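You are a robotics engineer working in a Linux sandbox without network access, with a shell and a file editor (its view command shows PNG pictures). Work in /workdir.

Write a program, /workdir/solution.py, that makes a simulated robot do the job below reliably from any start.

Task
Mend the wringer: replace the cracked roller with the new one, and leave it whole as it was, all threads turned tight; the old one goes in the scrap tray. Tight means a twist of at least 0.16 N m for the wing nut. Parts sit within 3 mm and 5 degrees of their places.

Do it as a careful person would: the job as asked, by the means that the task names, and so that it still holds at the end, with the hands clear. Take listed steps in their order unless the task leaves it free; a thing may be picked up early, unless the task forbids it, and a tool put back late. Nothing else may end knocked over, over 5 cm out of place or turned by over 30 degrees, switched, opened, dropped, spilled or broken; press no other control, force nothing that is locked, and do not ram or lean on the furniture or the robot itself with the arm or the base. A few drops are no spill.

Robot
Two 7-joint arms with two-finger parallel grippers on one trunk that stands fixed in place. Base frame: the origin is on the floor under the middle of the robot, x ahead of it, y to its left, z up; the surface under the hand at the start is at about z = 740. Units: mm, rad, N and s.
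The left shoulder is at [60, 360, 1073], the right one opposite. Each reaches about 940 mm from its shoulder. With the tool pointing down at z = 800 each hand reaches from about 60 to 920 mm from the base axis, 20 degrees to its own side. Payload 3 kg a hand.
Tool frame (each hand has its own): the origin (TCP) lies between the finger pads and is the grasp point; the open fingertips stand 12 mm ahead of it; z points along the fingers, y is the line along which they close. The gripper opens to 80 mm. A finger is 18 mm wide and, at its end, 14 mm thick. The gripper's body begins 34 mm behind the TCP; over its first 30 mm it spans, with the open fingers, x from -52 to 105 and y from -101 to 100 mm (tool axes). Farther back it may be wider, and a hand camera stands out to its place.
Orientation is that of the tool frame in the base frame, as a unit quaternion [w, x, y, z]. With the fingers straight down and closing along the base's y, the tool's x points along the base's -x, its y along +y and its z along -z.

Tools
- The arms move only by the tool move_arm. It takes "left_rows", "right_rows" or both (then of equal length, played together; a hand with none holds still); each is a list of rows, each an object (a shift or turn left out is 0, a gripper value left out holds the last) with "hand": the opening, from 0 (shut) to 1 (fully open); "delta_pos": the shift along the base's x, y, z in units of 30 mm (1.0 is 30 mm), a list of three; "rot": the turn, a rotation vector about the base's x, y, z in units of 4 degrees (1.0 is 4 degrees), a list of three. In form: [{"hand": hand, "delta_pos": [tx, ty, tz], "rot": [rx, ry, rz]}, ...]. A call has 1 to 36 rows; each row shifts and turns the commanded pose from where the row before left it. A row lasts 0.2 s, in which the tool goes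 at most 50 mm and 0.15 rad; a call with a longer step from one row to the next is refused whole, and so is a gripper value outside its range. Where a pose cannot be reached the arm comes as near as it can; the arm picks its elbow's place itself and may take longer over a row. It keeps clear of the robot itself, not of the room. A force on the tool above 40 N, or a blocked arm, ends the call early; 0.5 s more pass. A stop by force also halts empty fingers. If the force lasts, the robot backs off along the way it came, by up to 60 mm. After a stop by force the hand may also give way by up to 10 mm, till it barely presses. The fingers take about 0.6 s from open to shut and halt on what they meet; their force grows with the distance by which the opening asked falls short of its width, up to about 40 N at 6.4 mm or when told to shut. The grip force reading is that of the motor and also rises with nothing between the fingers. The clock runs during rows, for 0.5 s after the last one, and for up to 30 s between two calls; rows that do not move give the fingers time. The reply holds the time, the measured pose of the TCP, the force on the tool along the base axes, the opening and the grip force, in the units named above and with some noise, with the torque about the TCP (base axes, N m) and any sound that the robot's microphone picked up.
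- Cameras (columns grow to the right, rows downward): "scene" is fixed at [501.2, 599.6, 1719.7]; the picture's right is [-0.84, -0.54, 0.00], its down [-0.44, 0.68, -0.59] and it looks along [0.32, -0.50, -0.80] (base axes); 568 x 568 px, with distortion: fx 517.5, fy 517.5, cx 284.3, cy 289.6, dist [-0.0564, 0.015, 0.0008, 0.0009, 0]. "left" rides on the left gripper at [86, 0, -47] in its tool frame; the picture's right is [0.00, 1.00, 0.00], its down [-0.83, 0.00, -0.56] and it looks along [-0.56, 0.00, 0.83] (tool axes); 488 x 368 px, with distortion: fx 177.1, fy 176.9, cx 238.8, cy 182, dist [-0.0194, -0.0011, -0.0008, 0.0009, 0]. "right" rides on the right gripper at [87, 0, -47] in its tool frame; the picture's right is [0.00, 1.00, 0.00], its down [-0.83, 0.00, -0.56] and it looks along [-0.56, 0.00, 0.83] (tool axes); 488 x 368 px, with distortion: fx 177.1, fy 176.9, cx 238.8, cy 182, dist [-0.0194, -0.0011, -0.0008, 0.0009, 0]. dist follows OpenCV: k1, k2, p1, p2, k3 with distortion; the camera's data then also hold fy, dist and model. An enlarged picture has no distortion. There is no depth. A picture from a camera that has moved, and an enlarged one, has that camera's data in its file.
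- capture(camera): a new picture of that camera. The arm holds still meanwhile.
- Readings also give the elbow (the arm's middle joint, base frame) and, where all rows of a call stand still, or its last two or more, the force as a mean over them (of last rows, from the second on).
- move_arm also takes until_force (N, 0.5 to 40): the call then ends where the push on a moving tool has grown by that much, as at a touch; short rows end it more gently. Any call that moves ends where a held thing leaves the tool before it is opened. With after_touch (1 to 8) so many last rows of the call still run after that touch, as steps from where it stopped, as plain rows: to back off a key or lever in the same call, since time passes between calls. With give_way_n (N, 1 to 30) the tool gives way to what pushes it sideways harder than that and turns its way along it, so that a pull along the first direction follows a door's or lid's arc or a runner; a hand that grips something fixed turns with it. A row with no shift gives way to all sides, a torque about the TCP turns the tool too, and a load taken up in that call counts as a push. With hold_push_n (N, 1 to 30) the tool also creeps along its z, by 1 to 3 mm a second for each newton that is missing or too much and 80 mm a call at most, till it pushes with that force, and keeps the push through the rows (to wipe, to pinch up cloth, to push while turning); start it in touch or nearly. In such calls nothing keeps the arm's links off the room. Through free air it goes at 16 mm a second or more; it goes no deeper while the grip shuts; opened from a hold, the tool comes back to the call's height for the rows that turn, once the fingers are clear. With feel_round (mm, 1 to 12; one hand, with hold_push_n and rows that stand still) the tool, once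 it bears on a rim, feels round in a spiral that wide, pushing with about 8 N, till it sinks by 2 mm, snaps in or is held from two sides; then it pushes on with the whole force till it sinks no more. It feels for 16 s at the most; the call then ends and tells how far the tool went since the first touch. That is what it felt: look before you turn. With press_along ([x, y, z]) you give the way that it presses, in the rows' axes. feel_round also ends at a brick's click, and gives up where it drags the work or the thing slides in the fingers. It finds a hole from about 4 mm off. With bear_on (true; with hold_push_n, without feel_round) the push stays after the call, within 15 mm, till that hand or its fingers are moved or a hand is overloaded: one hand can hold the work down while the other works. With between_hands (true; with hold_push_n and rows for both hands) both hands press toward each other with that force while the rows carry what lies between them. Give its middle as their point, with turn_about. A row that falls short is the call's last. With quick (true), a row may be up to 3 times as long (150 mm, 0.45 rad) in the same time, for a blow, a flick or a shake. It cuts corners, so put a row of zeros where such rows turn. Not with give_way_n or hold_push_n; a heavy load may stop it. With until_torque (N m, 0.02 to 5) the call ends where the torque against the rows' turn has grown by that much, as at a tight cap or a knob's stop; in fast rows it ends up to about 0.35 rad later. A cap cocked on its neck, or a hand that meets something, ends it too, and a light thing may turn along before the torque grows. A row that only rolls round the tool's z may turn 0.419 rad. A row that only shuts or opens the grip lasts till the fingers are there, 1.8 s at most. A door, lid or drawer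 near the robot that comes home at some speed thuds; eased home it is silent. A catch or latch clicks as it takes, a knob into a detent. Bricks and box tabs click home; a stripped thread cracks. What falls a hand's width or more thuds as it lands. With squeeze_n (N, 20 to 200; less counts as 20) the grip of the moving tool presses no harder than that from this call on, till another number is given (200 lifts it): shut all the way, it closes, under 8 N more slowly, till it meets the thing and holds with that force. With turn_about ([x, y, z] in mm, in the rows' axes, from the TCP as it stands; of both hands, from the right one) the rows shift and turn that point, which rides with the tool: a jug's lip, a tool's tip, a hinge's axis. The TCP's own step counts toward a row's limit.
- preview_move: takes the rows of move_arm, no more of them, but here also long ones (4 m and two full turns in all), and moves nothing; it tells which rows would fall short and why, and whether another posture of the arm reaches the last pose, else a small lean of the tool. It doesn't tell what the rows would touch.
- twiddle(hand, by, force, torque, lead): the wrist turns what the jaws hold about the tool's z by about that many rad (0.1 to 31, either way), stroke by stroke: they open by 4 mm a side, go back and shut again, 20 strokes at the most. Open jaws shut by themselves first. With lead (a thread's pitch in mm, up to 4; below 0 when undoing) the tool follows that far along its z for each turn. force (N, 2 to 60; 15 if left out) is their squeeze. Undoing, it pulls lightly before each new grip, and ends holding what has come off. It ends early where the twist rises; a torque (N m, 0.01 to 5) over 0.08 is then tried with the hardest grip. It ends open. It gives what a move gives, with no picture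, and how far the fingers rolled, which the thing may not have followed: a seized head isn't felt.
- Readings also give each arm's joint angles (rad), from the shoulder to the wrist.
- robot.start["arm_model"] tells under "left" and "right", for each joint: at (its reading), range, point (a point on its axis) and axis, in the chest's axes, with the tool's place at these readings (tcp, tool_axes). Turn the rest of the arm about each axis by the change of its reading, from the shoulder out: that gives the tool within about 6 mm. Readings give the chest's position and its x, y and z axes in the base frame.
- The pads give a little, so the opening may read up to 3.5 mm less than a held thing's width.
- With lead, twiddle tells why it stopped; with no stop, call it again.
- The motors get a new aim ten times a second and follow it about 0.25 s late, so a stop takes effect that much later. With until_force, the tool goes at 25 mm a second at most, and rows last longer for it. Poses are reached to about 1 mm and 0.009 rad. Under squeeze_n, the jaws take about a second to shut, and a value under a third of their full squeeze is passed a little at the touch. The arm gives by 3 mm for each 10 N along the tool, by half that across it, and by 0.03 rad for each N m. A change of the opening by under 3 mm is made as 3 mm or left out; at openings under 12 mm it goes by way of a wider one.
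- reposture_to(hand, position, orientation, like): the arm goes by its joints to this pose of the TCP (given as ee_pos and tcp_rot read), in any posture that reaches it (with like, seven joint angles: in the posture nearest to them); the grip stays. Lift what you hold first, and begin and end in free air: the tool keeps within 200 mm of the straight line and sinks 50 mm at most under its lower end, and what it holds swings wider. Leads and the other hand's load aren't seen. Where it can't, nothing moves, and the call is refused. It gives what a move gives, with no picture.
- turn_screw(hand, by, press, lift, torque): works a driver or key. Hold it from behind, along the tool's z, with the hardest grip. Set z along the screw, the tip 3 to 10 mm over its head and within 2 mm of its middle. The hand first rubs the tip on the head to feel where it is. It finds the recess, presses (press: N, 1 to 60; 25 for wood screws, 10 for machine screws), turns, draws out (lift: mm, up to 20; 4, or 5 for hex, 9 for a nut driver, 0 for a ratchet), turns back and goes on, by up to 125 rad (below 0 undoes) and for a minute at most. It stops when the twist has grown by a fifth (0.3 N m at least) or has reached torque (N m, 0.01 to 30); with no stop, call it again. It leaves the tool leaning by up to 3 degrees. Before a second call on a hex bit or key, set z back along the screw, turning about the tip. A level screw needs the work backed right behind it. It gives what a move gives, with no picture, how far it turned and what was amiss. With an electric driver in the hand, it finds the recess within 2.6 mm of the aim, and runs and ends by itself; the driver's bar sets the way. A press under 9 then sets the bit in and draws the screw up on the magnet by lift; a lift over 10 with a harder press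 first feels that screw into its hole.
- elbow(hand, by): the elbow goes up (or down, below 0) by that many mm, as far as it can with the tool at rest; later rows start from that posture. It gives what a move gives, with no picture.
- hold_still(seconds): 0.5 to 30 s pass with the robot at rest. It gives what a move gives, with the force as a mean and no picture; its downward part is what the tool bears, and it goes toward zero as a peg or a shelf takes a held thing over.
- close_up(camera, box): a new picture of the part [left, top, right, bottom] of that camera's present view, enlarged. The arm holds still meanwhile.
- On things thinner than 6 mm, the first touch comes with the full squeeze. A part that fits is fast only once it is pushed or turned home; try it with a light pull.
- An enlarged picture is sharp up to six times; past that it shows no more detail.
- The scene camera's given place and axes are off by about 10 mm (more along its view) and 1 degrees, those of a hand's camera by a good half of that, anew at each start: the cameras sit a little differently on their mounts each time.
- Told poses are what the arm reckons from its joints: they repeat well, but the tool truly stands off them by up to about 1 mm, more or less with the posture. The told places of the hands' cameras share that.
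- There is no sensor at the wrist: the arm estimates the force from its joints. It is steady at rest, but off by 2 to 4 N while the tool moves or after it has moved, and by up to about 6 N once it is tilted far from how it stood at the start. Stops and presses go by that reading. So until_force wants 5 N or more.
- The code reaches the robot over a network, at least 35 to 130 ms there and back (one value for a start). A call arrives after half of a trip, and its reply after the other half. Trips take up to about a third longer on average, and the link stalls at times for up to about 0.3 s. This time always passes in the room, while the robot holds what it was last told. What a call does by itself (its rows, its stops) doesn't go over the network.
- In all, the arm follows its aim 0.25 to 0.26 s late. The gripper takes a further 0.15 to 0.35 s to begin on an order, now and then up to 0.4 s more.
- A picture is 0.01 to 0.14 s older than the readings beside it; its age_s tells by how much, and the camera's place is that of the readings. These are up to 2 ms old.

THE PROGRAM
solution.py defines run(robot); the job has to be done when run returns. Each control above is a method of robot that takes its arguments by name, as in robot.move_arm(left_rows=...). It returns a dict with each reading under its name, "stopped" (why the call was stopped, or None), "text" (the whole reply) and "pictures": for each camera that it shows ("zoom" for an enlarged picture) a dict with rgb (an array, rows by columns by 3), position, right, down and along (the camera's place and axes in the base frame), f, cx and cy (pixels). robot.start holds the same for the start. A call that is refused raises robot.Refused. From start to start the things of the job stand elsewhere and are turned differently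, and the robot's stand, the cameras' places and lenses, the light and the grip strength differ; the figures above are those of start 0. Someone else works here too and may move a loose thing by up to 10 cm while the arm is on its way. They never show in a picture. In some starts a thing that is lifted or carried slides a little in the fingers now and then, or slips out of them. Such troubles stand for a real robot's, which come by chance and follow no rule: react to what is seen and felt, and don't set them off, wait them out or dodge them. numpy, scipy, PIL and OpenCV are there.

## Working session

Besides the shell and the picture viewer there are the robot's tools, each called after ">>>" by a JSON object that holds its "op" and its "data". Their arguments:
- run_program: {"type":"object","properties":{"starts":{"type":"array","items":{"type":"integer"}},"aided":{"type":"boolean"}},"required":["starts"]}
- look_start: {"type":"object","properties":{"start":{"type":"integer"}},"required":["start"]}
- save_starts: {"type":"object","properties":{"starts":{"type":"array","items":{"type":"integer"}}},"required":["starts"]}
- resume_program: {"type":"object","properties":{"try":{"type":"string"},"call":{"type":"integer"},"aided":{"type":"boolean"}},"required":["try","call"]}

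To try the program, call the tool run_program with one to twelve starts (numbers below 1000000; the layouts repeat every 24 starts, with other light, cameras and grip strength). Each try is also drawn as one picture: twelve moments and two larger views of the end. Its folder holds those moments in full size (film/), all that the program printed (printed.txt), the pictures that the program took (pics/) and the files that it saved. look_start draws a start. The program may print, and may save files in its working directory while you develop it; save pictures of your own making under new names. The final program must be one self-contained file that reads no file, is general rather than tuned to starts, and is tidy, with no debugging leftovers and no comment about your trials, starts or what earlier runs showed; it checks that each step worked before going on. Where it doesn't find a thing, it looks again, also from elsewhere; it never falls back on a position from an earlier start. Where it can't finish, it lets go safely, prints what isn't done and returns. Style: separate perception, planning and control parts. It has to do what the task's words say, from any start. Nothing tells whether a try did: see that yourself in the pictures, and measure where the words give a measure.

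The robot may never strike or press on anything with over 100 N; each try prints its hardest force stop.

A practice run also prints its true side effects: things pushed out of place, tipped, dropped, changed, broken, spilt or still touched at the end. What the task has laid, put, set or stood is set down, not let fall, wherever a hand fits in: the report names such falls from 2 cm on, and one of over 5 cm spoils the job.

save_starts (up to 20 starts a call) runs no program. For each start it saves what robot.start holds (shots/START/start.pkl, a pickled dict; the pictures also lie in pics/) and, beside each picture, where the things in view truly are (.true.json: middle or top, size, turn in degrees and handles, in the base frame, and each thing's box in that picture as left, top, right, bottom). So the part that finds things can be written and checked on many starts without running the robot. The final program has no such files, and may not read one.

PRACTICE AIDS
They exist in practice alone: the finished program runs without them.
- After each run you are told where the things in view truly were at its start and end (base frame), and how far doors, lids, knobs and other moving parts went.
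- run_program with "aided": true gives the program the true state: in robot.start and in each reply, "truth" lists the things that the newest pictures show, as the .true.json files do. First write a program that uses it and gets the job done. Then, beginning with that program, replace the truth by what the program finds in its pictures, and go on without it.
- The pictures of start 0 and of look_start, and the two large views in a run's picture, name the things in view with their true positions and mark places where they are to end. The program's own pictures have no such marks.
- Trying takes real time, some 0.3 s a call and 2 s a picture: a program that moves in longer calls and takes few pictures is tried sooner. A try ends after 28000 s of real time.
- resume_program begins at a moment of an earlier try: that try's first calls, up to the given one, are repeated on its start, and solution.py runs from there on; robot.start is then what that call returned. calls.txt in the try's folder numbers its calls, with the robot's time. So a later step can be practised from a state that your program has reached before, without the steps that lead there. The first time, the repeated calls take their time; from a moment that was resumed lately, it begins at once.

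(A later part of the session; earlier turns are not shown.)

```bash
cd /workdir && wc -l src/*.py && cat src/4_planning.py
```

```text
   219 src/1_geometry.py
   182 src/2_parts.py
   330 src/3_perception.py
   542 src/4_planning.py
   172 src/5_control.py
   702 src/6_job.py
  2147 total


# ======================================================================================
# Planning
# ======================================================================================

DOWN = turn(Y, 180)
CAMERA_DIP = 56.0       # of a hand camera's view below the horizontal while the tool points down
LOOK_BACK = 70.0        # from a grasp to the pose that looks at it
STEEPEST = 52.0         # tilt of the tool
TILTED = [turn(Y, tilt) @ DOWN for tilt in sorted(range(-50, 51), key=abs)]
REGRASP_COST = 200.0
CLEARANCE = 14.0        # of a moving hand and its load
CARRY_HEIGHT = 58.0     # of a load: above any loose thing on the table, yet with little way to fall

# From the wrist: z along the forearm, y along the wrist's hinge, where its housing stands out
FOREARM = Shape([cylinder(57, (-250, 55)), box((-46, 46), (0, 131), (-125, 50))])


def finger_solids(opening):
    section = np.array([(0, 12), (0, -34), (34, -34), (30, -14), (16, 12)]) + (opening / 2, 0)
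    return [prism(section, (-9, 9), turn(Z, 90 * side) @ turn(X, 90)) for side in BOTH]


@functools.cache
def hand_shape(opening):
    """The room that a hand takes up: its fingers, its body, the camera's bracket across that, and the wrist."""
    return Shape(finger_solids(opening) + [box((-33, 33), (-103, 103), (-100, -33)),
                                           box((-54, 108), (-26, 26), (-100, -33)),
                                           box((-56, 56), (-105, 105), (-170, -100)),
                                           box((-65, 65), (-65, 65), (-270, -170))])


@functools.cache
def hand_front(opening):
    """What a hand hides from its own camera."""
    return Shape(finger_solids(opening) + [box((-52, 38), (-101, 101), (-64, -34))], grain=3)


def tool_yaw(tool):
    return np.degrees(np.arctan2(-tool[0, 1], tool[1, 1]))


def tool_tilt(tool):
    return 180 - slant(tool)


@dataclass(frozen=True, eq=False)
class Hold:
    """A way to grip a part."""

    cost: float
    pose: np.ndarray            # of the tool in the part's frame
    width: float                # between the fingers; 0 if they only bear on the part
    delivers: bool = False      # whether the part can be built in with it
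    lifts: bool = True          # whether it can carry the part, or only slide it
    low: bool = False           # whether the fingertips go down to the face that the part lies on
    overturns: bool = False     # whether tilting the hand turns the part over
    play: float = 22.0          # of the open fingers round the part

    @property
    def opening(self):
        return round(self.width + self.play) if self.width else 0


@functools.cache
def grips_of(kind):
    """The holds across an upright part."""
    small = kind is NUT
    offsets = range(-kind.grip_span, kind.grip_span + 1, 12)
    leans = range(-36, 37, 6) if small else (-34, -26, -18, -12, -6, 0, 6, 12, 18, 26, 34)
    sways = (-18, -9, 0, 9, 18) if small else (0,)
    return [Hold(0.3 * abs(offset) + 0.006 * offset ** 2 + 1.5 * abs(lean) + abs(sway) + 8 * rank,
                 turn(Z, flip + sway) @ shift(offset, 0, height) @ turn(Y, lean) @ DOWN, kind.width,
                 delivers=abs(offset) < 30 and abs(lean) <= (0 if small else 18), lifts=abs(offset) <= kind.lift_span)
            for offset, lean, sway, flip, (rank, height)
            in itertools.product(offsets, leans, sways, (0, 180), enumerate(kind.grip_heights))]


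@functools.cache
def leg_pinches():
    """Holds on a leg of the yoke."""
    return [Hold(20 + 4 * back, shift(end * 115, y, z) @ turn(X, angle) @ turn(Z, flip) @ DOWN @ shift(z=-back),
                 16, overturns=True)
            for end, y, z, angle, flip, back
            in itertools.product(BOTH, (-8, 0, 8), (-8, -13, -18), range(0, 360, 6), (90, -90), (3, 5.5, 8))]


def low_holds(pose):
    """Holds on a nut however it lies, best from wing tip to wing tip."""
    holds = []
    for yaw, lean in itertools.product(range(0, 360, 15), range(-40, 41, 8)):
        by_tips, aside = yaw % 180 == 90, np.clip(lean / 4, -6, 6)
        x, y, _ = transform(pose, (0, 0, 7 if by_tips else -1))
        height = NUT.shape.bottom(pose) + 1.2 + (9 - abs(aside)) * abs(np.sin(np.radians(lean)))
        tool = shift(x, y, height) @ turn(Z, heading(pose) + yaw) @ turn(Y, lean) @ DOWN @ shift(aside, 0, -12)
        across = transform(inverse(tool) @ pose, NUT.shape.starts)[:, 1]
        holds.append(Hold(30 + 0.1 * lean ** 2 + (0 if by_tips else 100 + abs(wrap(yaw, 180))),
                          inverse(pose) @ tool @ shift(y=(across.min() + across.max()) / 2),
                          np.ptp(across), low=True, overturns=by_tips))
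    return holds


@functools.cache
def cramped_holds():
    """Holds on a roller that lies close to something: on its axle, or high up with the fingers barely open."""
    pinches = [Hold(90 + abs(lean), turn(Z, flip) @ shift(end * 115, 0, 1) @ turn(Y, end * lean) @ DOWN, 16,
                    lifts=False)
               for end, flip, lean in itertools.product(BOTH, (0, 180), (0, 12, 24, 36))]
    return pinches + [Hold(70 + 0.3 * abs(offset) + abs(lean),
                           turn(Z, flip) @ shift(offset, 0, 8) @ turn(Y, lean) @ DOWN, 44, lifts=False, play=6)
                      for offset, flip, lean in itertools.product(range(-72, 73, 24), (0, 180), (-12, 0, 12))]


def fingertip_drags(kind, pose):
    """Ways to bear on the top of a part with the shut fingers."""
    top, holds = transform(pose, kind.shape.starts)[:, 2].max(), []
    offsets = np.unique(np.linspace(-kind.grip_span, kind.grip_span, 7))
    for offset, yaw, lean in itertools.product(offsets, range(0, 360, 30), range(-36, 37, 12)):
        x, y, _ = transform(pose, (offset, 0, kind.grip_heights[0]))
        tip = shift(x, y, top + 3) @ turn(Z, heading(pose) + yaw) @ turn(Y, lean) @ DOWN
        holds.append(Hold(300 + 0.3 * abs(offset) + 0.5 * abs(lean) + 0.3 * abs(wrap(yaw, 90)),
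                          inverse(pose) @ tip @ shift(9 * np.sign(lean), 0, -12), 0, lifts=False))
    return holds


def holds_on(kind, pose):
    if kind.round:
        return grips_of(kind) + cramped_holds()
    special = low_holds(pose) if kind is NUT else leg_pinches() if kind is YOKE else []
    return grips_of(kind) + special + fingertip_drags(kind, pose)


@functools.cache
def crowding(kind, hold):
    """The cost of how near the open hand comes to the part in a hold."""
    part = Thing(kind.shape, IDENTITY)
    if Thing(hand_front(round(hold.width + 6)), hold.pose).gap_to(part) < 1:
        return np.inf
    gap = Thing(hand_shape(hold.opening), hold.pose).gap_to(part)
    return 4 * max(9 - gap, 0) if gap >= 2 else np.inf


def likeness(tool, other):
    """From 1 for two poses with the same fingertips and wrist, to 0 for two that are well apart."""
    return max(1 - max(separation(backed(tool, back), backed(other, back)) for back in (0, 200)) / 80, 0)


def rolled(kind, pose):
    """Poses that mean the same for a round part, each with the cost of tilting the hand to it."""
    if not kind.round:
        return [(0, pose)]
    along = pose[:3, 0]
    upright = make_pose(place_of(pose), np.c_[along, unit(np.cross(Z, along)), unit(Z - along[2] * along)])
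    return [(abs(tilt), upright @ turn(X, tilt)) for tilt in range(-36, 37, 6)]


def landing(kind, pose):
    """The roll at which a part comes to lie when it is let go in this attitude, and the cost of that."""
    if kind.round:
        return 0, 3 * abs(angle_between(pose[:3, 0], Z) - 90)
    if slant(pose) <= kind.rights_at:
        return 0, 3 * slant(pose)
    rest = min(kind.rests, key=lambda rest: abs(slant(pose) - rest))
    drop = abs(slant(pose) - rest)
    return np.copysign(rest, pose[2, 1]), 3 * rest + 2 * drop if rest and drop < 13 else np.inf


def levelled(kind, grip, opening):
    """The most nearly upright pose in which a gripped part can be set on the plane z = 0, with its cost."""
    def lowered(pose):
        pose = make_pose((0, 0, 0), (turn(Z, -heading(pose)) @ pose)[:3, :3])
        return raised(pose, -kind.shape.bottom(pose))

    def hand_cost(pose):
        tool = lowered(pose) @ inverse(grip)
        fingers, hand = hand_front(opening).bottom(tool), hand_shape(opening).bottom(tool)
        return 0 if fingers > -6 and hand >= min(fingers, 4) else np.inf

    poses = [tilted @ grip for tilted in TILTED]
    cost, pose = cheapest([(landing(kind, pose)[1], pose) for pose in poses], hand_cost)
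    if pose is None:
        return cost, None
    return cost, raised(lowered(pose), max(-hand_shape(opening).bottom(lowered(pose) @ inverse(grip)), 0))


@functools.cache
def best_holds(kind, roll):
    """The holds to take for a part that rests at this roll on a bare table."""
    pose, found = kind.shape.resting(roll), [(np.inf, None)]
    for hold in sorted(holds_on(kind, pose), key=lambda hold: hold.cost):
        tool = pose @ hold.pose
        if (hold.lifts and hold.cost < min(cost for cost, _ in found) + 4 and tool_tilt(tool) < STEEPEST
                and hand_shape(hold.opening).bottom(tool) > -0.5 and crowding(kind, hold) < np.inf):
            cost = hold.cost + crowding(kind, hold) + levelled(kind, inverse(hold.pose), hold.opening)[0]
            found.append((cost, hold))
    least = min(cost for cost, _ in found)
    return [hold for cost, hold in found if cost < least + 3]


def cheapest(options, extra_cost):
    """Of (cost, option) pairs, the one that is cheapest with its extra cost; None if none will do."""
    best = (np.inf, None)
    for cost, option in sorted(options, key=lambda pair: pair[0]):
        if cost >= best[0]:
            break
        cost += extra_cost(option)
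        if cost < best[0]:
            best = (cost, option)
    return best


def rising(value, ease, limit, slope):
    """A cost that is nothing up to `ease`, then grows, steeply near `limit`, and is endless past that."""
    share = (value - ease) / (limit - ease)
    return np.inf if share > 1 else slope * max(share, 0) + 500 * max(share - 0.8, 0)


class Reach:
    """Where an arm can put its tool."""

    WRIST_BACK, WRIST_OFFSET, LONGEST = 207.0, 88.0, 711.0
    MIDDLE_TWIST, TWIST_RANGE = -45.0, 162.0

    def __init__(self, shoulder):
        self.shoulder = shoulder
        self.side = np.sign(shoulder[1])
        self.home = shift(560, self.side * 400, 1090) @ turn(Y, 10) @ DOWN

    def bearing(self, tool):
        x, y, _ = place_of(tool) - self.shoulder
        return np.degrees(np.arctan2(y, x))

    def twist(self, tool):
        """About how far the last joint is from the middle of its range."""
        return wrap(self.side * (tool_yaw(tool) - self.bearing(tool)) - self.MIDDLE_TWIST)

    def twisted(self, tool, twist):
        """The pose turned about the vertical till it has that twist."""
        spin = turn(Z, self.side * (twist - self.twist(tool)))
        return make_pose(place_of(tool), (spin @ tool)[:3, :3])

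    def wrist(self, tool):
        """The place of the wrist, seen from the shoulder."""
        axis = tool[:3, 2]
        span = place_of(tool) - self.WRIST_BACK * axis - self.shoulder
        return span - self.WRIST_OFFSET * unit(span - (span @ axis) * axis)

    def stretch(self, tool):
        return np.linalg.norm(self.wrist(tool))

    def eased(self, tool):
        """The pose tilted about the fingers, as little as will bring the wrist well within reach."""
        axis = turn(Z, self.bearing(tool))[:3, 1]
        poses = (make_pose(place_of(tool), (turn(axis, -tilt) @ tool)[:3, :3]) for tilt in range(0, 41, 2))
        return next((pose for pose in poses if self.stretch(pose) < self.LONGEST - 4), tool)

    def can_leave(self, tool):
        """Whether the tool can both take a pose and withdraw from it."""
        return all(self.stretch(backed(tool, back)) < self.LONGEST + 4 for back in (0, LOOK_BACK))

    def forearm(self, tool):
        """The forearm, as low as the elbow may hold it."""
        wrist = self.wrist(tool)
        along, hinge = unit(wrist), -self.side * unit(np.cross(wrist, tool[:3, 2]))
        pose = make_pose(self.shoulder + wrist, np.c_[np.cross(hinge, along), hinge, along])
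        return Thing(FOREARM, pose @ turn(Y, -self.side * 10))

    def strain(self, tool):
        stretch = self.stretch(tool)
        if stretch < 380 or tool_tilt(tool) > STEEPEST:
            return np.inf
        return rising(stretch, 675, self.LONGEST, 18) + rising(abs(self.twist(tool)), 105, self.TWIST_RANGE, 18)

    def line(self, start, target, step, turn_step):
        """Poses along a straight move, which turns the way round that the wrist allows."""
        spin = self.side * (self.twist(target) - self.twist(start)) + self.bearing(target) - self.bearing(start)
        tilt = to_twist(turn(Z, -spin) @ target @ inverse(start))[3:]
        way = place_of(target) - place_of(start)
        count = int(max(np.linalg.norm(way) / step, (abs(spin) + np.linalg.norm(tilt)) / turn_step)) + 1
        return [make_pose(place_of(start) + share * way, (turn(Z, share * spin) @ turn(tilt, share) @ start)[:3, :3])
                for share in np.linspace(0, 1, count + 1)[1:]]

    def path(self, stops, step, turn_step):
        return [pose for leg in itertools.pairwise(stops) for pose in self.line(*leg, step, turn_step)]


class Planner:
    """Chooses grasps, places, viewpoints and routes for one arm."""

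    def __init__(self, reach, world, team):
        self.reach, self.world, self.team = reach, world, team

    def serves(self, part):
        """Whether this arm is one to bring a part to where it is to go."""
        goal = place_of(self.world.destinations(part)[0])
        if part.kind is NUT:
            return self.reach.side * goal[1] > 0
        return np.linalg.norm((goal - self.reach.shoulder)[:2]) < 870

    def arm_cost(self, tool):
        """The cost of a pose for the arm: its strain, and how near its forearm comes to the wringer."""
        cost = self.reach.strain(tool)
        if cost < np.inf and (self.reach.shoulder + self.reach.wrist(tool))[2] < self.world.table_height + 330:
            forearm = self.reach.forearm(tool)
            room = min(forearm.gap_to(thing) for thing in (self.world.frame, self.world.bar) if thing.pose is not None)
            cost += rising(-room, -28, 0, 25)
        return cost

    def visit_cost(self, tool, opening, lift, obstacles):
        """The cost of bringing the open hand to a pose along its axis, and of lifting it from there."""
        poses = [tool, backed(tool, 25), backed(tool, LOOK_BACK), raised(tool, lift / 2), raised(tool, lift)]
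        shape = hand_shape(opening)
        if shape.bottom(tool) < self.world.table_height - 0.5:
            return np.inf
        cost = self.arm_cost(tool)
        if cost < np.inf:
            cost = max(cost, *(self.reach.strain(pose) for pose in poses))
        for pose in poses:
            if cost < np.inf:
                hand = Thing(shape, pose)
                room = min(hand.gap_to(thing) for thing in obstacles)
                cost += rising(-room, -8, 0.5, 10) * (1 if pose is tool else 0.2)
        return cost

    def arrival(self, part, grip):
        """The best pose in which a gripped part can be brought to where it is to go, with its cost."""
        kind, world = part.kind, self.world
        if kind is NUT and not self.serves(part):
            return np.inf, None
        options = [(cost + 5 * rank + (30 if flip and kind in (BAR, YOKE) else 0), pose @ turn(Z, flip))
                   for rank, goal in enumerate(world.destinations(part))
                   for cost, pose in rolled(kind, goal) for flip in (0, 180)]
        obstacles = world.things(part, world.tray, *([world.bar] if kind is NUT else []))
        return cheapest(options, lambda pose: self.visit_cost(pose @ inverse(grip), kind.width + 10,
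                                                              kind.entry + 20, obstacles))

    def regrip_cost(self, part, place, roll, obstacles):
        """The cost of taking a part well where it rests at this roll, for an arm that can bring it on."""
        pose = place @ part.shape.resting(roll)
        return min([np.inf] + [planner.visit_cost(pose @ hold.pose, hold.opening, 50, obstacles) for planner in self.team
                               if planner.serves(part) for hold in best_holds(part.kind, roll)])

    def clear_slides(self, part):
        """The shifts along the table that take a part to where its middle can be gripped, with their costs."""
        world, obstacles = self.world, self.world.things(part)
        start = shift(*part.pose[:2, 3], max(part.bottom(), world.table_height)) @ turn(Z, heading(part.pose))
        leeways = [min(part.gap_to(thing) - 1, 3) for thing in obstacles]
        roll, brink = landing(part.kind, part.pose)[0], 75 if part.kind.round else 40
        slides = []
        for along, aside in itertools.product(range(-160, 161, 20), range(-100, 101, 20)):
            way = start[:3, :3] @ (along, aside, 0)
            cost = 0.2 * np.linalg.norm(way) + rising(-world.table.margin(place_of(start) + way), -120, -brink, 20)
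            passes = [Thing(part.shape, shift(*share * way) @ part.pose) for share in np.linspace(0, 1, 6)[1:]]
            if cost < np.inf and all(each.gap_to(thing) > leeway for each in passes
                                     for thing, leeway in zip(obstacles, leeways)):
                slides.append((cost + self.regrip_cost(part, shift(*way) @ start, roll, obstacles), way))
        return [(cost, way) for cost, way in slides if cost < np.inf]

    def slide(self, part, tool, opening, slides):
        """The best of those shifts for a hand that grips the part at `tool`, with its cost."""
        obstacles = self.world.things(part)
        return cheapest(slides, lambda way: sum(self.visit_cost(shift(*share * way) @ tool, opening, 0, obstacles)
                                                for share in (1 / 3, 2 / 3, 1)) / 3)

    def grasp(self, part, to_deliver, avoid=()):
        """The cost of the best grasp and of what follows it, its hold, and the part's pose as the hold means it.

        With `to_deliver`, a hold that takes the part straight to where it is to go is preferred.
        Tool poses like those in `avoid` are shunned.
        """
        kind, holds, obstacles = part.kind, holds_on(part.kind, part.pose), self.world.things(part)
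        options = [(hold.cost + cost + REGRASP_COST * (not hold.lifts), (hold, pose))
                   for cost, pose in rolled(kind, part.pose)
                   for hold in holds if tool_tilt(pose @ hold.pose) < STEEPEST]
        slides = functools.cache(self.clear_slides)

        @functools.cache
        def carrying_cost(hold):
            grip = inverse(hold.pose)
            cost = levelled(kind, grip, hold.opening)[0]
            if not to_deliver:
                return cost
            return min(cost + REGRASP_COST, self.arrival(part, grip)[0] if hold.delivers else np.inf)

        def extra_cost(option):
            hold, pose = option
            tool = pose @ hold.pose
            cost = self.visit_cost(tool, hold.opening, kind.entry + 20, obstacles)
            if cost < np.inf:
                cost += crowding(kind, hold) + 40 * sum(likeness(tool, other) for other in avoid)
            if cost == np.inf:
                return cost
            return cost + (carrying_cost(hold) if hold.lifts else self.slide(part, tool, hold.opening, slides(part))[0])

        cost, option = cheapest(options, extra_cost)
        hold, pose = option or (None, None)
        if hold and hold.lifts and (not to_deliver or carrying_cost(hold) >= REGRASP_COST):
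            cost += min(0.5 * self.parking(part, inverse(hold.pose), hold.opening)[0], 1000)
        return cost, hold, pose

    def parking(self, part, grip, opening, avoid=()):
        """A pose on the bare table that is easy to take again, with its cost.

        It keeps off the table's edges, off other things, and off those in `avoid` by the margin given with each.
        """
        world, kind = self.world, part.kind
        attitude, goal = levelled(kind, grip, opening)[1], world.destinations(part)[0]
        if attitude is None:
            return np.inf, None
        taken = [(thing, 25 if thing in (world.new_roller, world.tray) else 0) for thing in world.things(part)]
        maps = world.table.to_edge, world.table.room([*taken, *avoid]), world.table.room([(world.frame, 0)])
        spots = np.array([(x, y, world.table_height) for x in range(400, 900, 12)
                          for y in np.arange(world.table.sides[0] + 130, world.table.sides[1] - 130, 12)])
        spots = spots[np.linalg.norm((spots - self.reach.shoulder)[:, :2], axis=1) < 900]
        carry = sum(np.linalg.norm((spots - place_of(pose))[:, :2], axis=1) for pose in (part.pose, goal))
        half = kind.shape.starts[:, 0].max()
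        options = []
        for angle in heading(goal) + np.arange(0, 360, 15):
            spine = transform(turn(Z, angle), np.outer(np.linspace(-half, half, 11), X))
            columns, rows = world.table.cells(spots[:, None] + spine).T
            edge, room, lane = (distances[rows, columns].min(0) - kind.width / 2 for distances in maps)
            costs = (1.5 * np.maximum(85 - edge, 0) + np.maximum(50 - room, 0)
                     + (0 if kind is NUT else 0.8) * np.maximum(130 - lane, 0)
                     + 0.07 * carry + 0.04 * abs(wrap(angle - heading(goal))))
            fit = (edge > (50 if kind.round else 25)) & (room > 14)
            options += [(cost, (place, angle)) for cost, place in zip(costs[fit], spots[fit])]
        obstacles = [*world.things(part), Thing(ROLLER_SHAPE, world.destinations(world.old_roller)[0])]
        wanted = [Thing(ROLLER_SHAPE, pose) for pose in world.kept_free if not kind.round]
        roll = landing(kind, attitude)[0]

        def extra_cost(option):
            place = shift(*option[0]) @ turn(Z, option[1])
            tool = place @ attitude @ inverse(grip)
            cost = self.reach.strain(raised(tool, LOOK_BACK)) + self.reach.strain(backed(tool, LOOK_BACK))
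            if cost < np.inf:
                room = min(Thing(hand_shape(opening), tool).gap_to(thing) for thing in obstacles)
                cost += rising(-room, -26, -8, 20) + self.arm_cost(tool)
            if cost < np.inf:
                cost += min(self.regrip_cost(part, place, roll, obstacles), 2 * REGRASP_COST)
                cost += 40 * any(Thing(part.shape, place @ attitude).gap_to(roller) < 25 for roller in wanted)
            return cost

        cost, option = cheapest(options, extra_cost)
        return cost, None if option is None else shift(*option[0]) @ turn(Z, option[1]) @ attitude

    def regrasp_places(self):
        """A place, if there is one, where the new roller could be laid down to be gripped anew."""
        roller = self.world.new_roller
        hold = best_holds(roller.kind, 0)[0]
        place = self.parking(roller, inverse(hold.pose), hold.opening)[1]
        return [] if place is None else [place]

    def viewpoint(self, camera, target, wish, movers, obstacles, avoid=()):
        """The tool pose whose camera looks at a point most nearly as wished: (azimuth, dip, distance).

        A hand with a load looks past it, to one side.
        """
        options, asides = [], (0,) if len(movers) == 1 else (160, -160)
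        for *change, aside in itertools.product((0, 15, -15, 30, -30, 60, -60), (0, 10, -10, -20),
                                                (0, 40, 90, 160, 260), asides):
            azimuth, dip, distance = np.add(wish, change)
            rotation = turn(Z, azimuth) @ turn(Y, dip - CAMERA_DIP) @ DOWN @ make_pose((0, 0, 0), camera[:3, :3])
            options.append((np.abs(change) @ (1, 1.5, 0.3),
                            shift(*target) @ rotation @ shift(aside, 0, -distance) @ inverse(camera)))
        sides = self.world.table.sides if self.world.table else (-np.inf, np.inf)

        def extra_cost(tool):
            if tool_tilt(tool) > 42 or not sides[0] + 120 < tool[1, 3] < sides[1] - 120:
                return np.inf
            cost = self.arm_cost(tool)
            if cost == np.inf or any(separation(tool, other) < 50 for other in avoid):
                return np.inf
            return cost if self.room(tool, movers, obstacles) > 2 * CLEARANCE else np.inf

        return cheapest(options, extra_cost)[1]

    def room(self, tool, movers, obstacles):
        """How far `movers`, pairs of a shape and its pose in the tool, keep off the table and the obstacles."""
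        things = [Thing(shape, tool @ held) for shape, held in movers]
        return min(*(thing.bottom() - self.world.table_height for thing in things),
                   *(thing.gap_to(obstacle) for thing in things for obstacle in obstacles))

    def route(self, start, target, movers, obstacles):
        """The stops of the lowest clear way to a target at one height; None if there is none."""
        def lifted(pose, height):
            return raised(pose, max(height - pose[2, 3], 0))

        for detour, height in itertools.product(((), (self.reach.home,)), range(760, 1180, 20)):
            if height >= min(start[2, 3], target[2, 3]) - 20:
                stops = [self.reach.eased(lifted(start, height)), *detour, lifted(target, height)]
                if all(self.reach.stretch(pose) < Reach.LONGEST + 4 and self.room(pose, movers, obstacles) > CLEARANCE
                       for pose in [stops[0], *self.reach.path(stops, 20, 10)]):
                    return [*stops, target]
        return None

    def skim(self, corners, movers, load):
        """Stops along a track, each as low as the load, which is the last of the movers, can be carried there."""
        track, obstacles = [corners[0], *self.reach.path(corners, 24, 8)], self.world.things(load)
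        heights = np.array([pose[2, 3] for pose in track])
        for index, pose in enumerate(track[1:-1], 1):
            lowest = raised(pose, self.world.table_height + CARRY_HEIGHT - load.shape.bottom(pose @ movers[-1][1]))
            extra = STUD_TOP + 40 - CARRY_HEIGHT
            while extra > 0 and (spare := self.room(raised(lowest, extra), movers, obstacles) - CLEARANCE) > 6:
                extra = max(extra - spare, 0)
            heights[index] = lowest[2, 3] + extra
        apart = np.abs(np.subtract.outer(*2 * [np.arange(len(track))]))
        heights = (heights - 45 * np.maximum(apart - 1, 0)).max(1)
        return [raised(pose, height - pose[2, 3]) for pose, height in zip(track, heights)] + [corners[-1]]

    def hazard(self, stops, load, grip):
        """The harm that a fall might do along a way: more from a height, near an edge and onto other things."""
        world, total = self.world, 0.0
        loose = [part for part in world.parts if part is not load and world.is_aside(part)]
        for tool in self.reach.path(stops, 25, 9):
            height = load.shape.bottom(tool @ grip) - world.table_height
            fallen = Thing(load.shape, raised(tool @ grip, 8 - height))
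            gap = min(fallen.gap_to(world.frame), fallen.gap_to(world.crank))
            by_wringer = (10 if load.kind.round else 4) if gap < 5 else 2 * (gap < 55)
            on_parts = sum(1 if part.kind is NUT else 4 for part in loose if fallen.gap_to(part) < 8)
            far = max(np.linalg.norm((place_of(fallen.pose) - self.reach.shoulder)[:2]) - 780, 0) / 20
            near_edge = max(100 - world.table.margin(place_of(fallen.pose)), 0) / 80
            total += (height + 20) * (1 + by_wringer + on_parts + far + near_edge)
        return total

    def carrying_route(self, start, target, movers, obstacles, load):
        """The stops of a way that keeps a load low and over the bare table; None if there is none."""
        order = 1 if start[2, 3] > target[2, 3] else -1
        high, low = [start, target][::order]
        along, across, _ = self.world.frame.pose[:3, :3].T
        abreast = along * (along @ (place_of(low) - place_of(high)))
        tracks = [[high, low]] + [[high, *(shift(*aside * across + share * abreast) @ high for share in shares), low]
                                  for aside in (90, 135, -90, -135) for shares in ((0,), (0, 0.5), (0, 0.85))]
        ways = [self.skim(track[::order], movers, load) for track in tracks
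                if all(self.reach.strain(corner) < np.inf for corner in track[1:-1])]

        def blocked(stops):
            free = all(self.arm_cost(tool) < np.inf and self.room(tool, movers, obstacles) > CLEARANCE - 2
                       for tool in stops[1:-2])
            return 0 if free else np.inf

        return cheapest([(self.hazard([start, *stops], load, movers[-1][1]), stops) for stops in ways], blocked)[1]
```

```bash
cd /workdir && cat src/3_perception.py
```

```text
# ======================================================================================
# Perception
# ======================================================================================

GOOD_SUPPORT = 0.58
SURE_SUPPORT = 0.76


class Mount:
    """How a camera truly sits, relative to its told pose."""

    def __init__(self, pose=IDENTITY):
        self.pose = pose


def told_pose(picture):
    axes = np.c_[picture["right"], picture["down"], picture["along"]]
    return make_pose(picture["position"], Rotation.from_matrix(axes).as_matrix())


class View:
    """A picture as a pinhole image in logarithmic colours, with the hands that stood in it."""

    def __init__(self, picture, mount, hands=()):
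        self.f, self.centre = picture["f"], np.array([picture["cx"], picture["cy"]])
        rgb = picture["rgb"]
        if "dist" in picture:
            lenses = [np.array([[self.f, 0, self.centre[0]], [0, fy, self.centre[1]], [0, 0, 1]])
                      for fy in (picture["fy"], self.f)]
            rgb = cv2.undistort(rgb, lenses[0], np.array(picture["dist"], float), None, lenses[1])
        self.colours = cv2.GaussianBlur(np.log(rgb.astype(np.float32) + 30), (0, 0), 0.7)
        self.size = np.array(rgb.shape[1::-1])
        self.told, self.mount, self.hands = told_pose(picture), mount, list(hands)

    @property
    def pose(self):
        return self.told @ self.mount.pose

    def project(self, points):
        """The pixels of base-frame points, and whether they lie inside the picture."""
        local = transform(inverse(self.pose), points)
        pixels = self.centre + self.f * local[..., :2] / np.maximum(local[..., 2:], 1e-3)
        return pixels, (local[..., 2] > 15) & ((pixels > 3) & (pixels < self.size - 4)).all(-1)

    def sees(self, points, things=()):
        seen = self.project(points)[1]
        for thing in [*self.hands, *things]:
            if seen.any():
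                seen[seen] = ~thing.hides(place_of(self.pose), points[seen])
        return seen

    def sample(self, pixels):
        """The colours at a two-dimensional array of pixels."""
        return cv2.remap(self.colours, np.clip(pixels, -9, 9999).astype(np.float32), None,
                         cv2.INTER_LINEAR, borderMode=cv2.BORDER_REPLICATE)

    def tint_map(self, grid, tint, scenery=()):
        """The tint at a grid of points, with NaN where they are not seen."""
        values = self.sample(self.project(grid)[0]) @ np.float32(tint)
        return np.where(self.sees(grid, scenery), values, np.nan)


class Edges:
    """The edges that a thing should show in a view, and the colour steps found across them."""

    FAINTEST = 0.05

    def __init__(self, view, thing, others):
        self.view, self.thing = view, thing
        eye = place_of(view.pose)
        nearest = max(thing.distance(eye), 40)
        points, steps = thing.shape.outline(transform(inverse(thing.pose), eye), np.clip(6 * nearest / view.f, 0.8, 6))
        seen = view.sees(transform(thing.pose, points), others)
        self.points, steps = points[seen], steps[seen]
        self.to_camera = inverse(view.pose) @ thing.pose
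        self.seen_from_camera = transform(self.to_camera, self.points)
        self.scales = view.f / self.seen_from_camera[:, 2]
        self.pixels = view.project(transform(thing.pose, self.points))[0]
        along = view.project(transform(thing.pose, self.points + steps))[0] - self.pixels
        self.lengths = np.minimum(np.linalg.norm(along, axis=1), 10)
        self.tangents = unit(along)
        self.normals = self.tangents[:, ::-1] * [1, -1]

    def spreads(self, doubt):
        """A doubt in mm, as pixels at each point."""
        return np.clip(doubt * self.scales, 1.2, 30)

    def strengths(self, reach):
        """Offsets along the normals in half pixels, and how strong the colour step is at each."""
        offsets = np.arange(-2 * reach - 2, 2 * reach + 3) / 2
        lines = self.pixels[:, None] + offsets[:, None] * self.normals[:, None]
        colours = sum(self.view.sample(lines + aside * self.tangents[:, None]) for aside in (-1.5, 0, 1.5)) / 3
        return offsets[2:-2], np.linalg.norm(colours[:, 4:] - colours[:, :-4], axis=2)

    def match(self, spreads):
        """For each point, the offset of the likeliest colour step, and how clear that is (0 to 1)."""
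        offsets, strength = self.strengths(int(2.5 * spreads.max()) + 1)
        offsets, before, middle, after = offsets[1:-1], strength[:, :-2], strength[:, 1:-1], strength[:, 2:]
        peaks = (middle >= before) & (middle > after) & (middle > self.FAINTEST)
        likelihood = peaks * np.sqrt(middle) * np.exp(-0.5 * (offsets / spreads[:, None]) ** 2)
        best = np.arange(len(middle)), likelihood.argmax(1)
        bend = np.minimum(before[best] - 2 * middle[best] + after[best], -1e-6)
        found = offsets[best[1]] + np.clip((before[best] - after[best]) / bend / 4, -0.5, 0.5)
        return found, peaks[best] * np.minimum(middle[best] / 0.2, 1)

    def jacobians(self):
        """How the points move along their normals with a twist of the thing, and of the camera."""
        seen = self.seen_from_camera
        rate = np.c_[self.normals, -(self.normals * seen[:, :2]).sum(1) / seen[:, 2]] * self.scales[:, None]
        local = rate @ self.to_camera[:3, :3]
        return np.c_[local, np.radians(np.cross(self.points, local))], -np.c_[rate, np.radians(np.cross(seen, rate))]


def freedom(mm, degrees):
    """Standard deviations of a pose along and about its own axes."""
    return np.r_[np.broadcast_to(mm, 3), np.broadcast_to(degrees, 3)].astype(float)


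def level_freedom(pose, mm, degrees):
    """The same, from standard deviations along a pose's heading, across it and upward."""
    shares = (turn(Z, -heading(pose)) @ pose)[:3, :3].T ** 2
    return np.sqrt(np.r_[shares @ np.square(mm), shares @ np.square(degrees)])


def visible_edges(views, things, scenery):
    found = [Edges(view, thing, [*things, *scenery]) for view in views for thing in things]
    return [edges for edges in found if len(edges.points)]


def align(views, things, free, doubt, scenery=(), rounds=8):
    """Moves the things and mounts in `free` until the things' edges lie on those in the views.

    `free` maps each of them to the standard deviations of its present pose, `doubt` is how far
    off the edges may be at first, and `scenery` is what may hide them.
    """
    slots = {item: slice(6 * k, 6 * k + 6) for k, item in enumerate(free)}
    priors = {item: item.pose for item in free}
    stiffness = 1 / np.concatenate(list(free.values())) ** 2
    for reach in np.geomspace(doubt, 0.3, rounds):
        terms = []
        for edges in visible_edges(views, things, scenery):
            spreads = edges.spreads(reach)
            offsets, clarity = edges.match(spreads)
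            rows = np.zeros((len(offsets), len(stiffness)))
            for item, jacobian in zip((edges.thing, edges.view.mount), edges.jacobians()):
                if item in slots:
                    rows[:, slots[item]] = jacobian
            terms.append((rows, offsets, spreads, clarity * edges.lengths / 8))
        if not terms:
            return
        rows, offsets, spreads, weights = map(np.concatenate, zip(*terms))
        drift = np.concatenate([to_twist(inverse(priors[item]) @ item.pose) for item in free])
        step = np.zeros(len(stiffness))
        for tolerance in (2, 1, 0.7, 0.5, 0.5):
            misfit = (offsets - rows @ step) / (tolerance * spreads)
            weighted = rows.T * weights * (1.2 / spreads) / (1 + misfit ** 2) ** 2
            step = np.linalg.solve(weighted @ rows + np.diag(stiffness), weighted @ offsets - stiffness * drift)
        for item, slot in slots.items():
            item.pose = item.pose @ from_twist(step[slot])


def support(views, things, scenery=(), tolerance=0.3):
    """The share of the things' visible outline that lies on edges in the views."""
    total = matched = 0.0
    for edges in visible_edges(views, things, scenery):
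        spreads = edges.spreads(tolerance)
        offsets, clarity = edges.match(spreads)
        total += edges.lengths.sum()
        matched += (edges.lengths * np.sqrt(clarity) * (np.abs(offsets) < spreads)).sum()
    return matched / max(total, 150)


def scan(views, thing, leeway, scenery):
    """Moves a thing, within its leeway, to where most colour steps meet its outline."""
    found = visible_edges(views, [thing], scenery)
    if not found:
        return
    rates = np.concatenate([edges.jacobians()[0] for edges in found])
    reach = int(np.clip(4 * np.linalg.norm(rates * leeway, axis=1).mean(), 5, 90))
    gains = np.concatenate([np.tanh(edges.strengths(reach)[1] / 0.3) * edges.lengths[:, None] for edges in found])
    few = slice(None, None, len(rates) // 400 + 1)
    rates, gains = rates[few], np.float32(gains[few])
    random = np.random.default_rng(0)
    elite = random.normal(size=(40, 6)) * 1.3 * leeway
    for _ in range(7):
        spread = elite - elite.mean(0)
        twists = np.r_[elite, elite.mean(0) + random.normal(size=(1500, len(elite))) @ spread / 5.5]
        blur = max(0.3 * (spread @ rates.T).std(0).mean(), 1)
        soft = cv2.GaussianBlur(gains, (int(6 * blur) | 1, 1), blur)
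        columns = np.clip(np.rint(2 * (twists @ rates.T + reach)).astype(int), 0, 4 * reach)
        scores = soft[np.arange(len(rates)), columns].sum(1) * (1 - 0.005 * ((twists / leeway) ** 2).sum(1))
        elite = twists[np.argsort(-scores)[:40]]
    thing.pose = thing.pose @ from_twist(elite[0])


def best_fit(views, shape, guesses, leeway, scenery=()):
    """Fits a shape from each of several poses; gives the best pose and its support."""
    fits = [(-np.inf, None, 0.0)]
    for guess, scans in itertools.product(guesses, (0, 2)):
        thing = Thing(shape, guess)
        for share in (1, 0.4)[:scans]:
            scan(views, thing, share * leeway, scenery)
        align(views, [thing], {thing: leeway}, 1.5, scenery, rounds=6)
        quality = support(views, [thing], scenery, 0.3 if len(views) == 1 else 0.55)
        excess = np.maximum(np.abs(to_twist(inverse(guess) @ thing.pose)) / leeway - 2.2, 0)
        fits.append((quality - min(0.06 * excess @ excess, 0.15), thing.pose, quality))
    return max(fits, key=lambda fit: fit[0])[1:]


def level_grid(centre, radius, height, cell):
    axis = np.arange(-radius, radius + cell / 2, cell)
    xs, ys = np.meshgrid(centre[0] + axis, centre[1] + axis)
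    return np.dstack([xs, ys, np.full(xs.shape, height)])


def peaks_of(scores, apart, count):
    """The indices of the highest local maxima of a map."""
    tops = np.argwhere((scores == cv2.dilate(scores, np.ones((apart, apart), np.uint8))) & (scores > 0))
    return sorted(map(tuple, tops), key=lambda index: -scores[index])[:count]


def patch_masks(length, width, cell, angle):
    """Averaging masks for a turned rectangle, and for a strip beside each of its four sides."""
    gap = 4 + 0.1 * width
    grid = level_grid((0, 0), cell * np.ceil((np.hypot(length, width) / 2 + gap + 12) / cell), 0, cell)
    x, y = np.moveaxis(transform(turn(Z, -angle), grid)[..., :2], -1, 0)
    along, across = np.abs(x) < length / 2, np.abs(y) < width / 2
    masks = [along & across]
    masks += [along & (np.abs(side * y - width / 2 - gap - 5) < 5) for side in BOTH]
    masks += [across & (np.abs(end * x - length / 2 - gap - 5) < 5) for end in BOTH]
    return [np.float32(mask / mask.sum()) for mask in masks]


def spot(view, kind, centre, radius, floor, scenery, count=3):
    """Places and headings on a level floor at which a part's tint stands out as its outline would."""
    length, width, height = kind.patch
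    cell = min(4.0, width / 7)
    grid = level_grid(centre, radius + length / 2, floor + height, cell)
    tint = view.tint_map(grid, kind.tint, scenery)
    unseen = np.isnan(tint)
    if unseen.all():
        return []
    tint[unseen] = np.median(tint[~unseen])
    angles = np.arange(0, 180, np.clip(np.degrees(0.6 * width / length), 4, 20))
    scores = []
    for angle in angles:
        inside, *around = [cv2.filter2D(tint, -1, mask) for mask in patch_masks(length, width, cell, angle)]
        scores.append(inside - (np.mean(around, axis=0) + np.max(around, axis=0)) / 2)
    best, which = np.max(scores, axis=0), np.argmax(scores, axis=0)
    return [shift(*grid[index][:2], floor) @ turn(Z, angles[which[index]])
            for index in peaks_of(best, int(40 / cell) | 1, count) if best[index] > 0.1]


def spot_wringer(views):
    """Poses at which the wringer may stand: where two green posts rise at the right distance."""
    cell, heights = 5, TABLE_HEIGHT + np.arange(30, 140, 20)
    column = 0
    for height in heights:
        grid = level_grid((700, 0), 450, height, cell)
        green = np.array([view.tint_map(grid, (-1, 1, 0)) for view in views])
        votes = np.where(np.isnan(green), 0.25, np.clip(green / 0.15 - 0.9, 0, 1))
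        column = column + np.float32(votes.min(0) * ((~np.isnan(green)).sum(0) > 1))
    column = cv2.GaussianBlur(column, (0, 0), 2)
    posts = [(column[index], grid[index][:2]) for index in peaks_of(column, 9, 6)]
    guesses = []
    for (strength, first), (other_strength, second) in itertools.combinations(posts, 2):
        span = (first - second) * np.sign(first[1] - second[1])
        if abs(np.linalg.norm(span) - 246) < 45:
            pose = shift(*(first + second) / 2, TABLE_HEIGHT) @ turn(Z, np.degrees(np.arctan2(span[1], span[0])))
            guesses.append((strength * other_strength, pose))
    return [pose for _, pose in sorted(guesses, key=lambda guess: -guess[0])[:3]]


class TableTop:
    """Where the wood of the table top shows, and where its left and right sides are."""

    CELL = 6

    def __init__(self, views, frame):
        self.grid = level_grid(place_of(frame.pose), 900, frame.pose[2, 3], self.CELL)
        distance = frame.distance(self.grid)
        votes = np.zeros(distance.shape, np.float32)
        for view in views:
            warmth = view.tint_map(self.grid, (1, -1.35, 0.35))
            beside = warmth[(distance > 40) & (distance < 140) & ~np.isnan(warmth)]
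            if len(beside) > 200:
                votes += np.nan_to_num(np.clip(warmth - np.percentile(beside, 65) + 0.08, -0.04, 0.06))
        wood = cv2.morphologyEx(np.uint8(cv2.GaussianBlur(votes, (0, 0), 1) > 0.005), cv2.MORPH_OPEN, np.ones((7, 7)))
        labels = cv2.connectedComponents(wood | (distance < 60))[1]
        top = labels == labels.flat[distance.argmin()]
        near = top[:, np.abs(self.grid[0, :, 0] - frame.pose[0, 3]) < 150]
        ys = np.where(near, self.grid[:, :1, 1], np.nan)[:, near.any(0)]
        self.sides = np.median(np.nanmin(ys, axis=0)), np.median(np.nanmax(ys, axis=0))
        top = binary_fill_holes(top)
        self.to_edge = self.CELL * (distance_transform_edt(top) - distance_transform_edt(~top))

    def cells(self, points):
        index = np.rint((points[..., :2] - self.grid[0, 0, :2]) / self.CELL)
        return np.clip(index, 0, len(self.grid) - 1).astype(np.int32)

    def margin(self, point):
        """How far a point lies inside the table's edges; negative outside."""
        column, row = self.cells(point)
        return self.to_edge[row, column]

    def room(self, taken):
        """A map of the distance from the things in `taken`, each with its margin."""
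        free = np.ones(self.to_edge.shape, np.uint8)
        for thing, margin in taken:
            outline = cv2.convexHull(self.cells(thing.points()))
            cv2.fillConvexPoly(free, outline, 0)
            cv2.polylines(free, [outline], True, 0, int(2 * margin / self.CELL) + 1)
        return self.CELL * distance_transform_edt(free)


def calibrate(views, wringer, mount):
    """Finds a camera's mount and the wringer's pose from views all round it; gives their support."""
    fits = [(view, *best_fit([view], wringer.shape, [wringer.pose], freedom(10, (0.6, 0.6, 1)))) for view in views]
    good = [(view, pose) for view, pose, quality in fits if quality > GOOD_SUPPORT]
    if len(good) < 4:
        return 0.0
    rows = np.concatenate([np.c_[np.eye(3), -view.pose[:3, :3]] for view, _ in good])
    solution = np.linalg.lstsq(rows, np.concatenate([place_of(pose) for _, pose in good]), rcond=None)[0]
    wringer.pose = shift(*solution[:3]) @ turn(Z, np.median([heading(pose) for _, pose in good]))
    mount.pose = mount.pose @ shift(*solution[3:])
    views = [view for view, _ in good]
    align(views, [wringer], {wringer: freedom(3, (0.1, 0.1, 1)), mount: freedom(4, 0.8)}, 3, rounds=10)
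    return support(views, [wringer])
```

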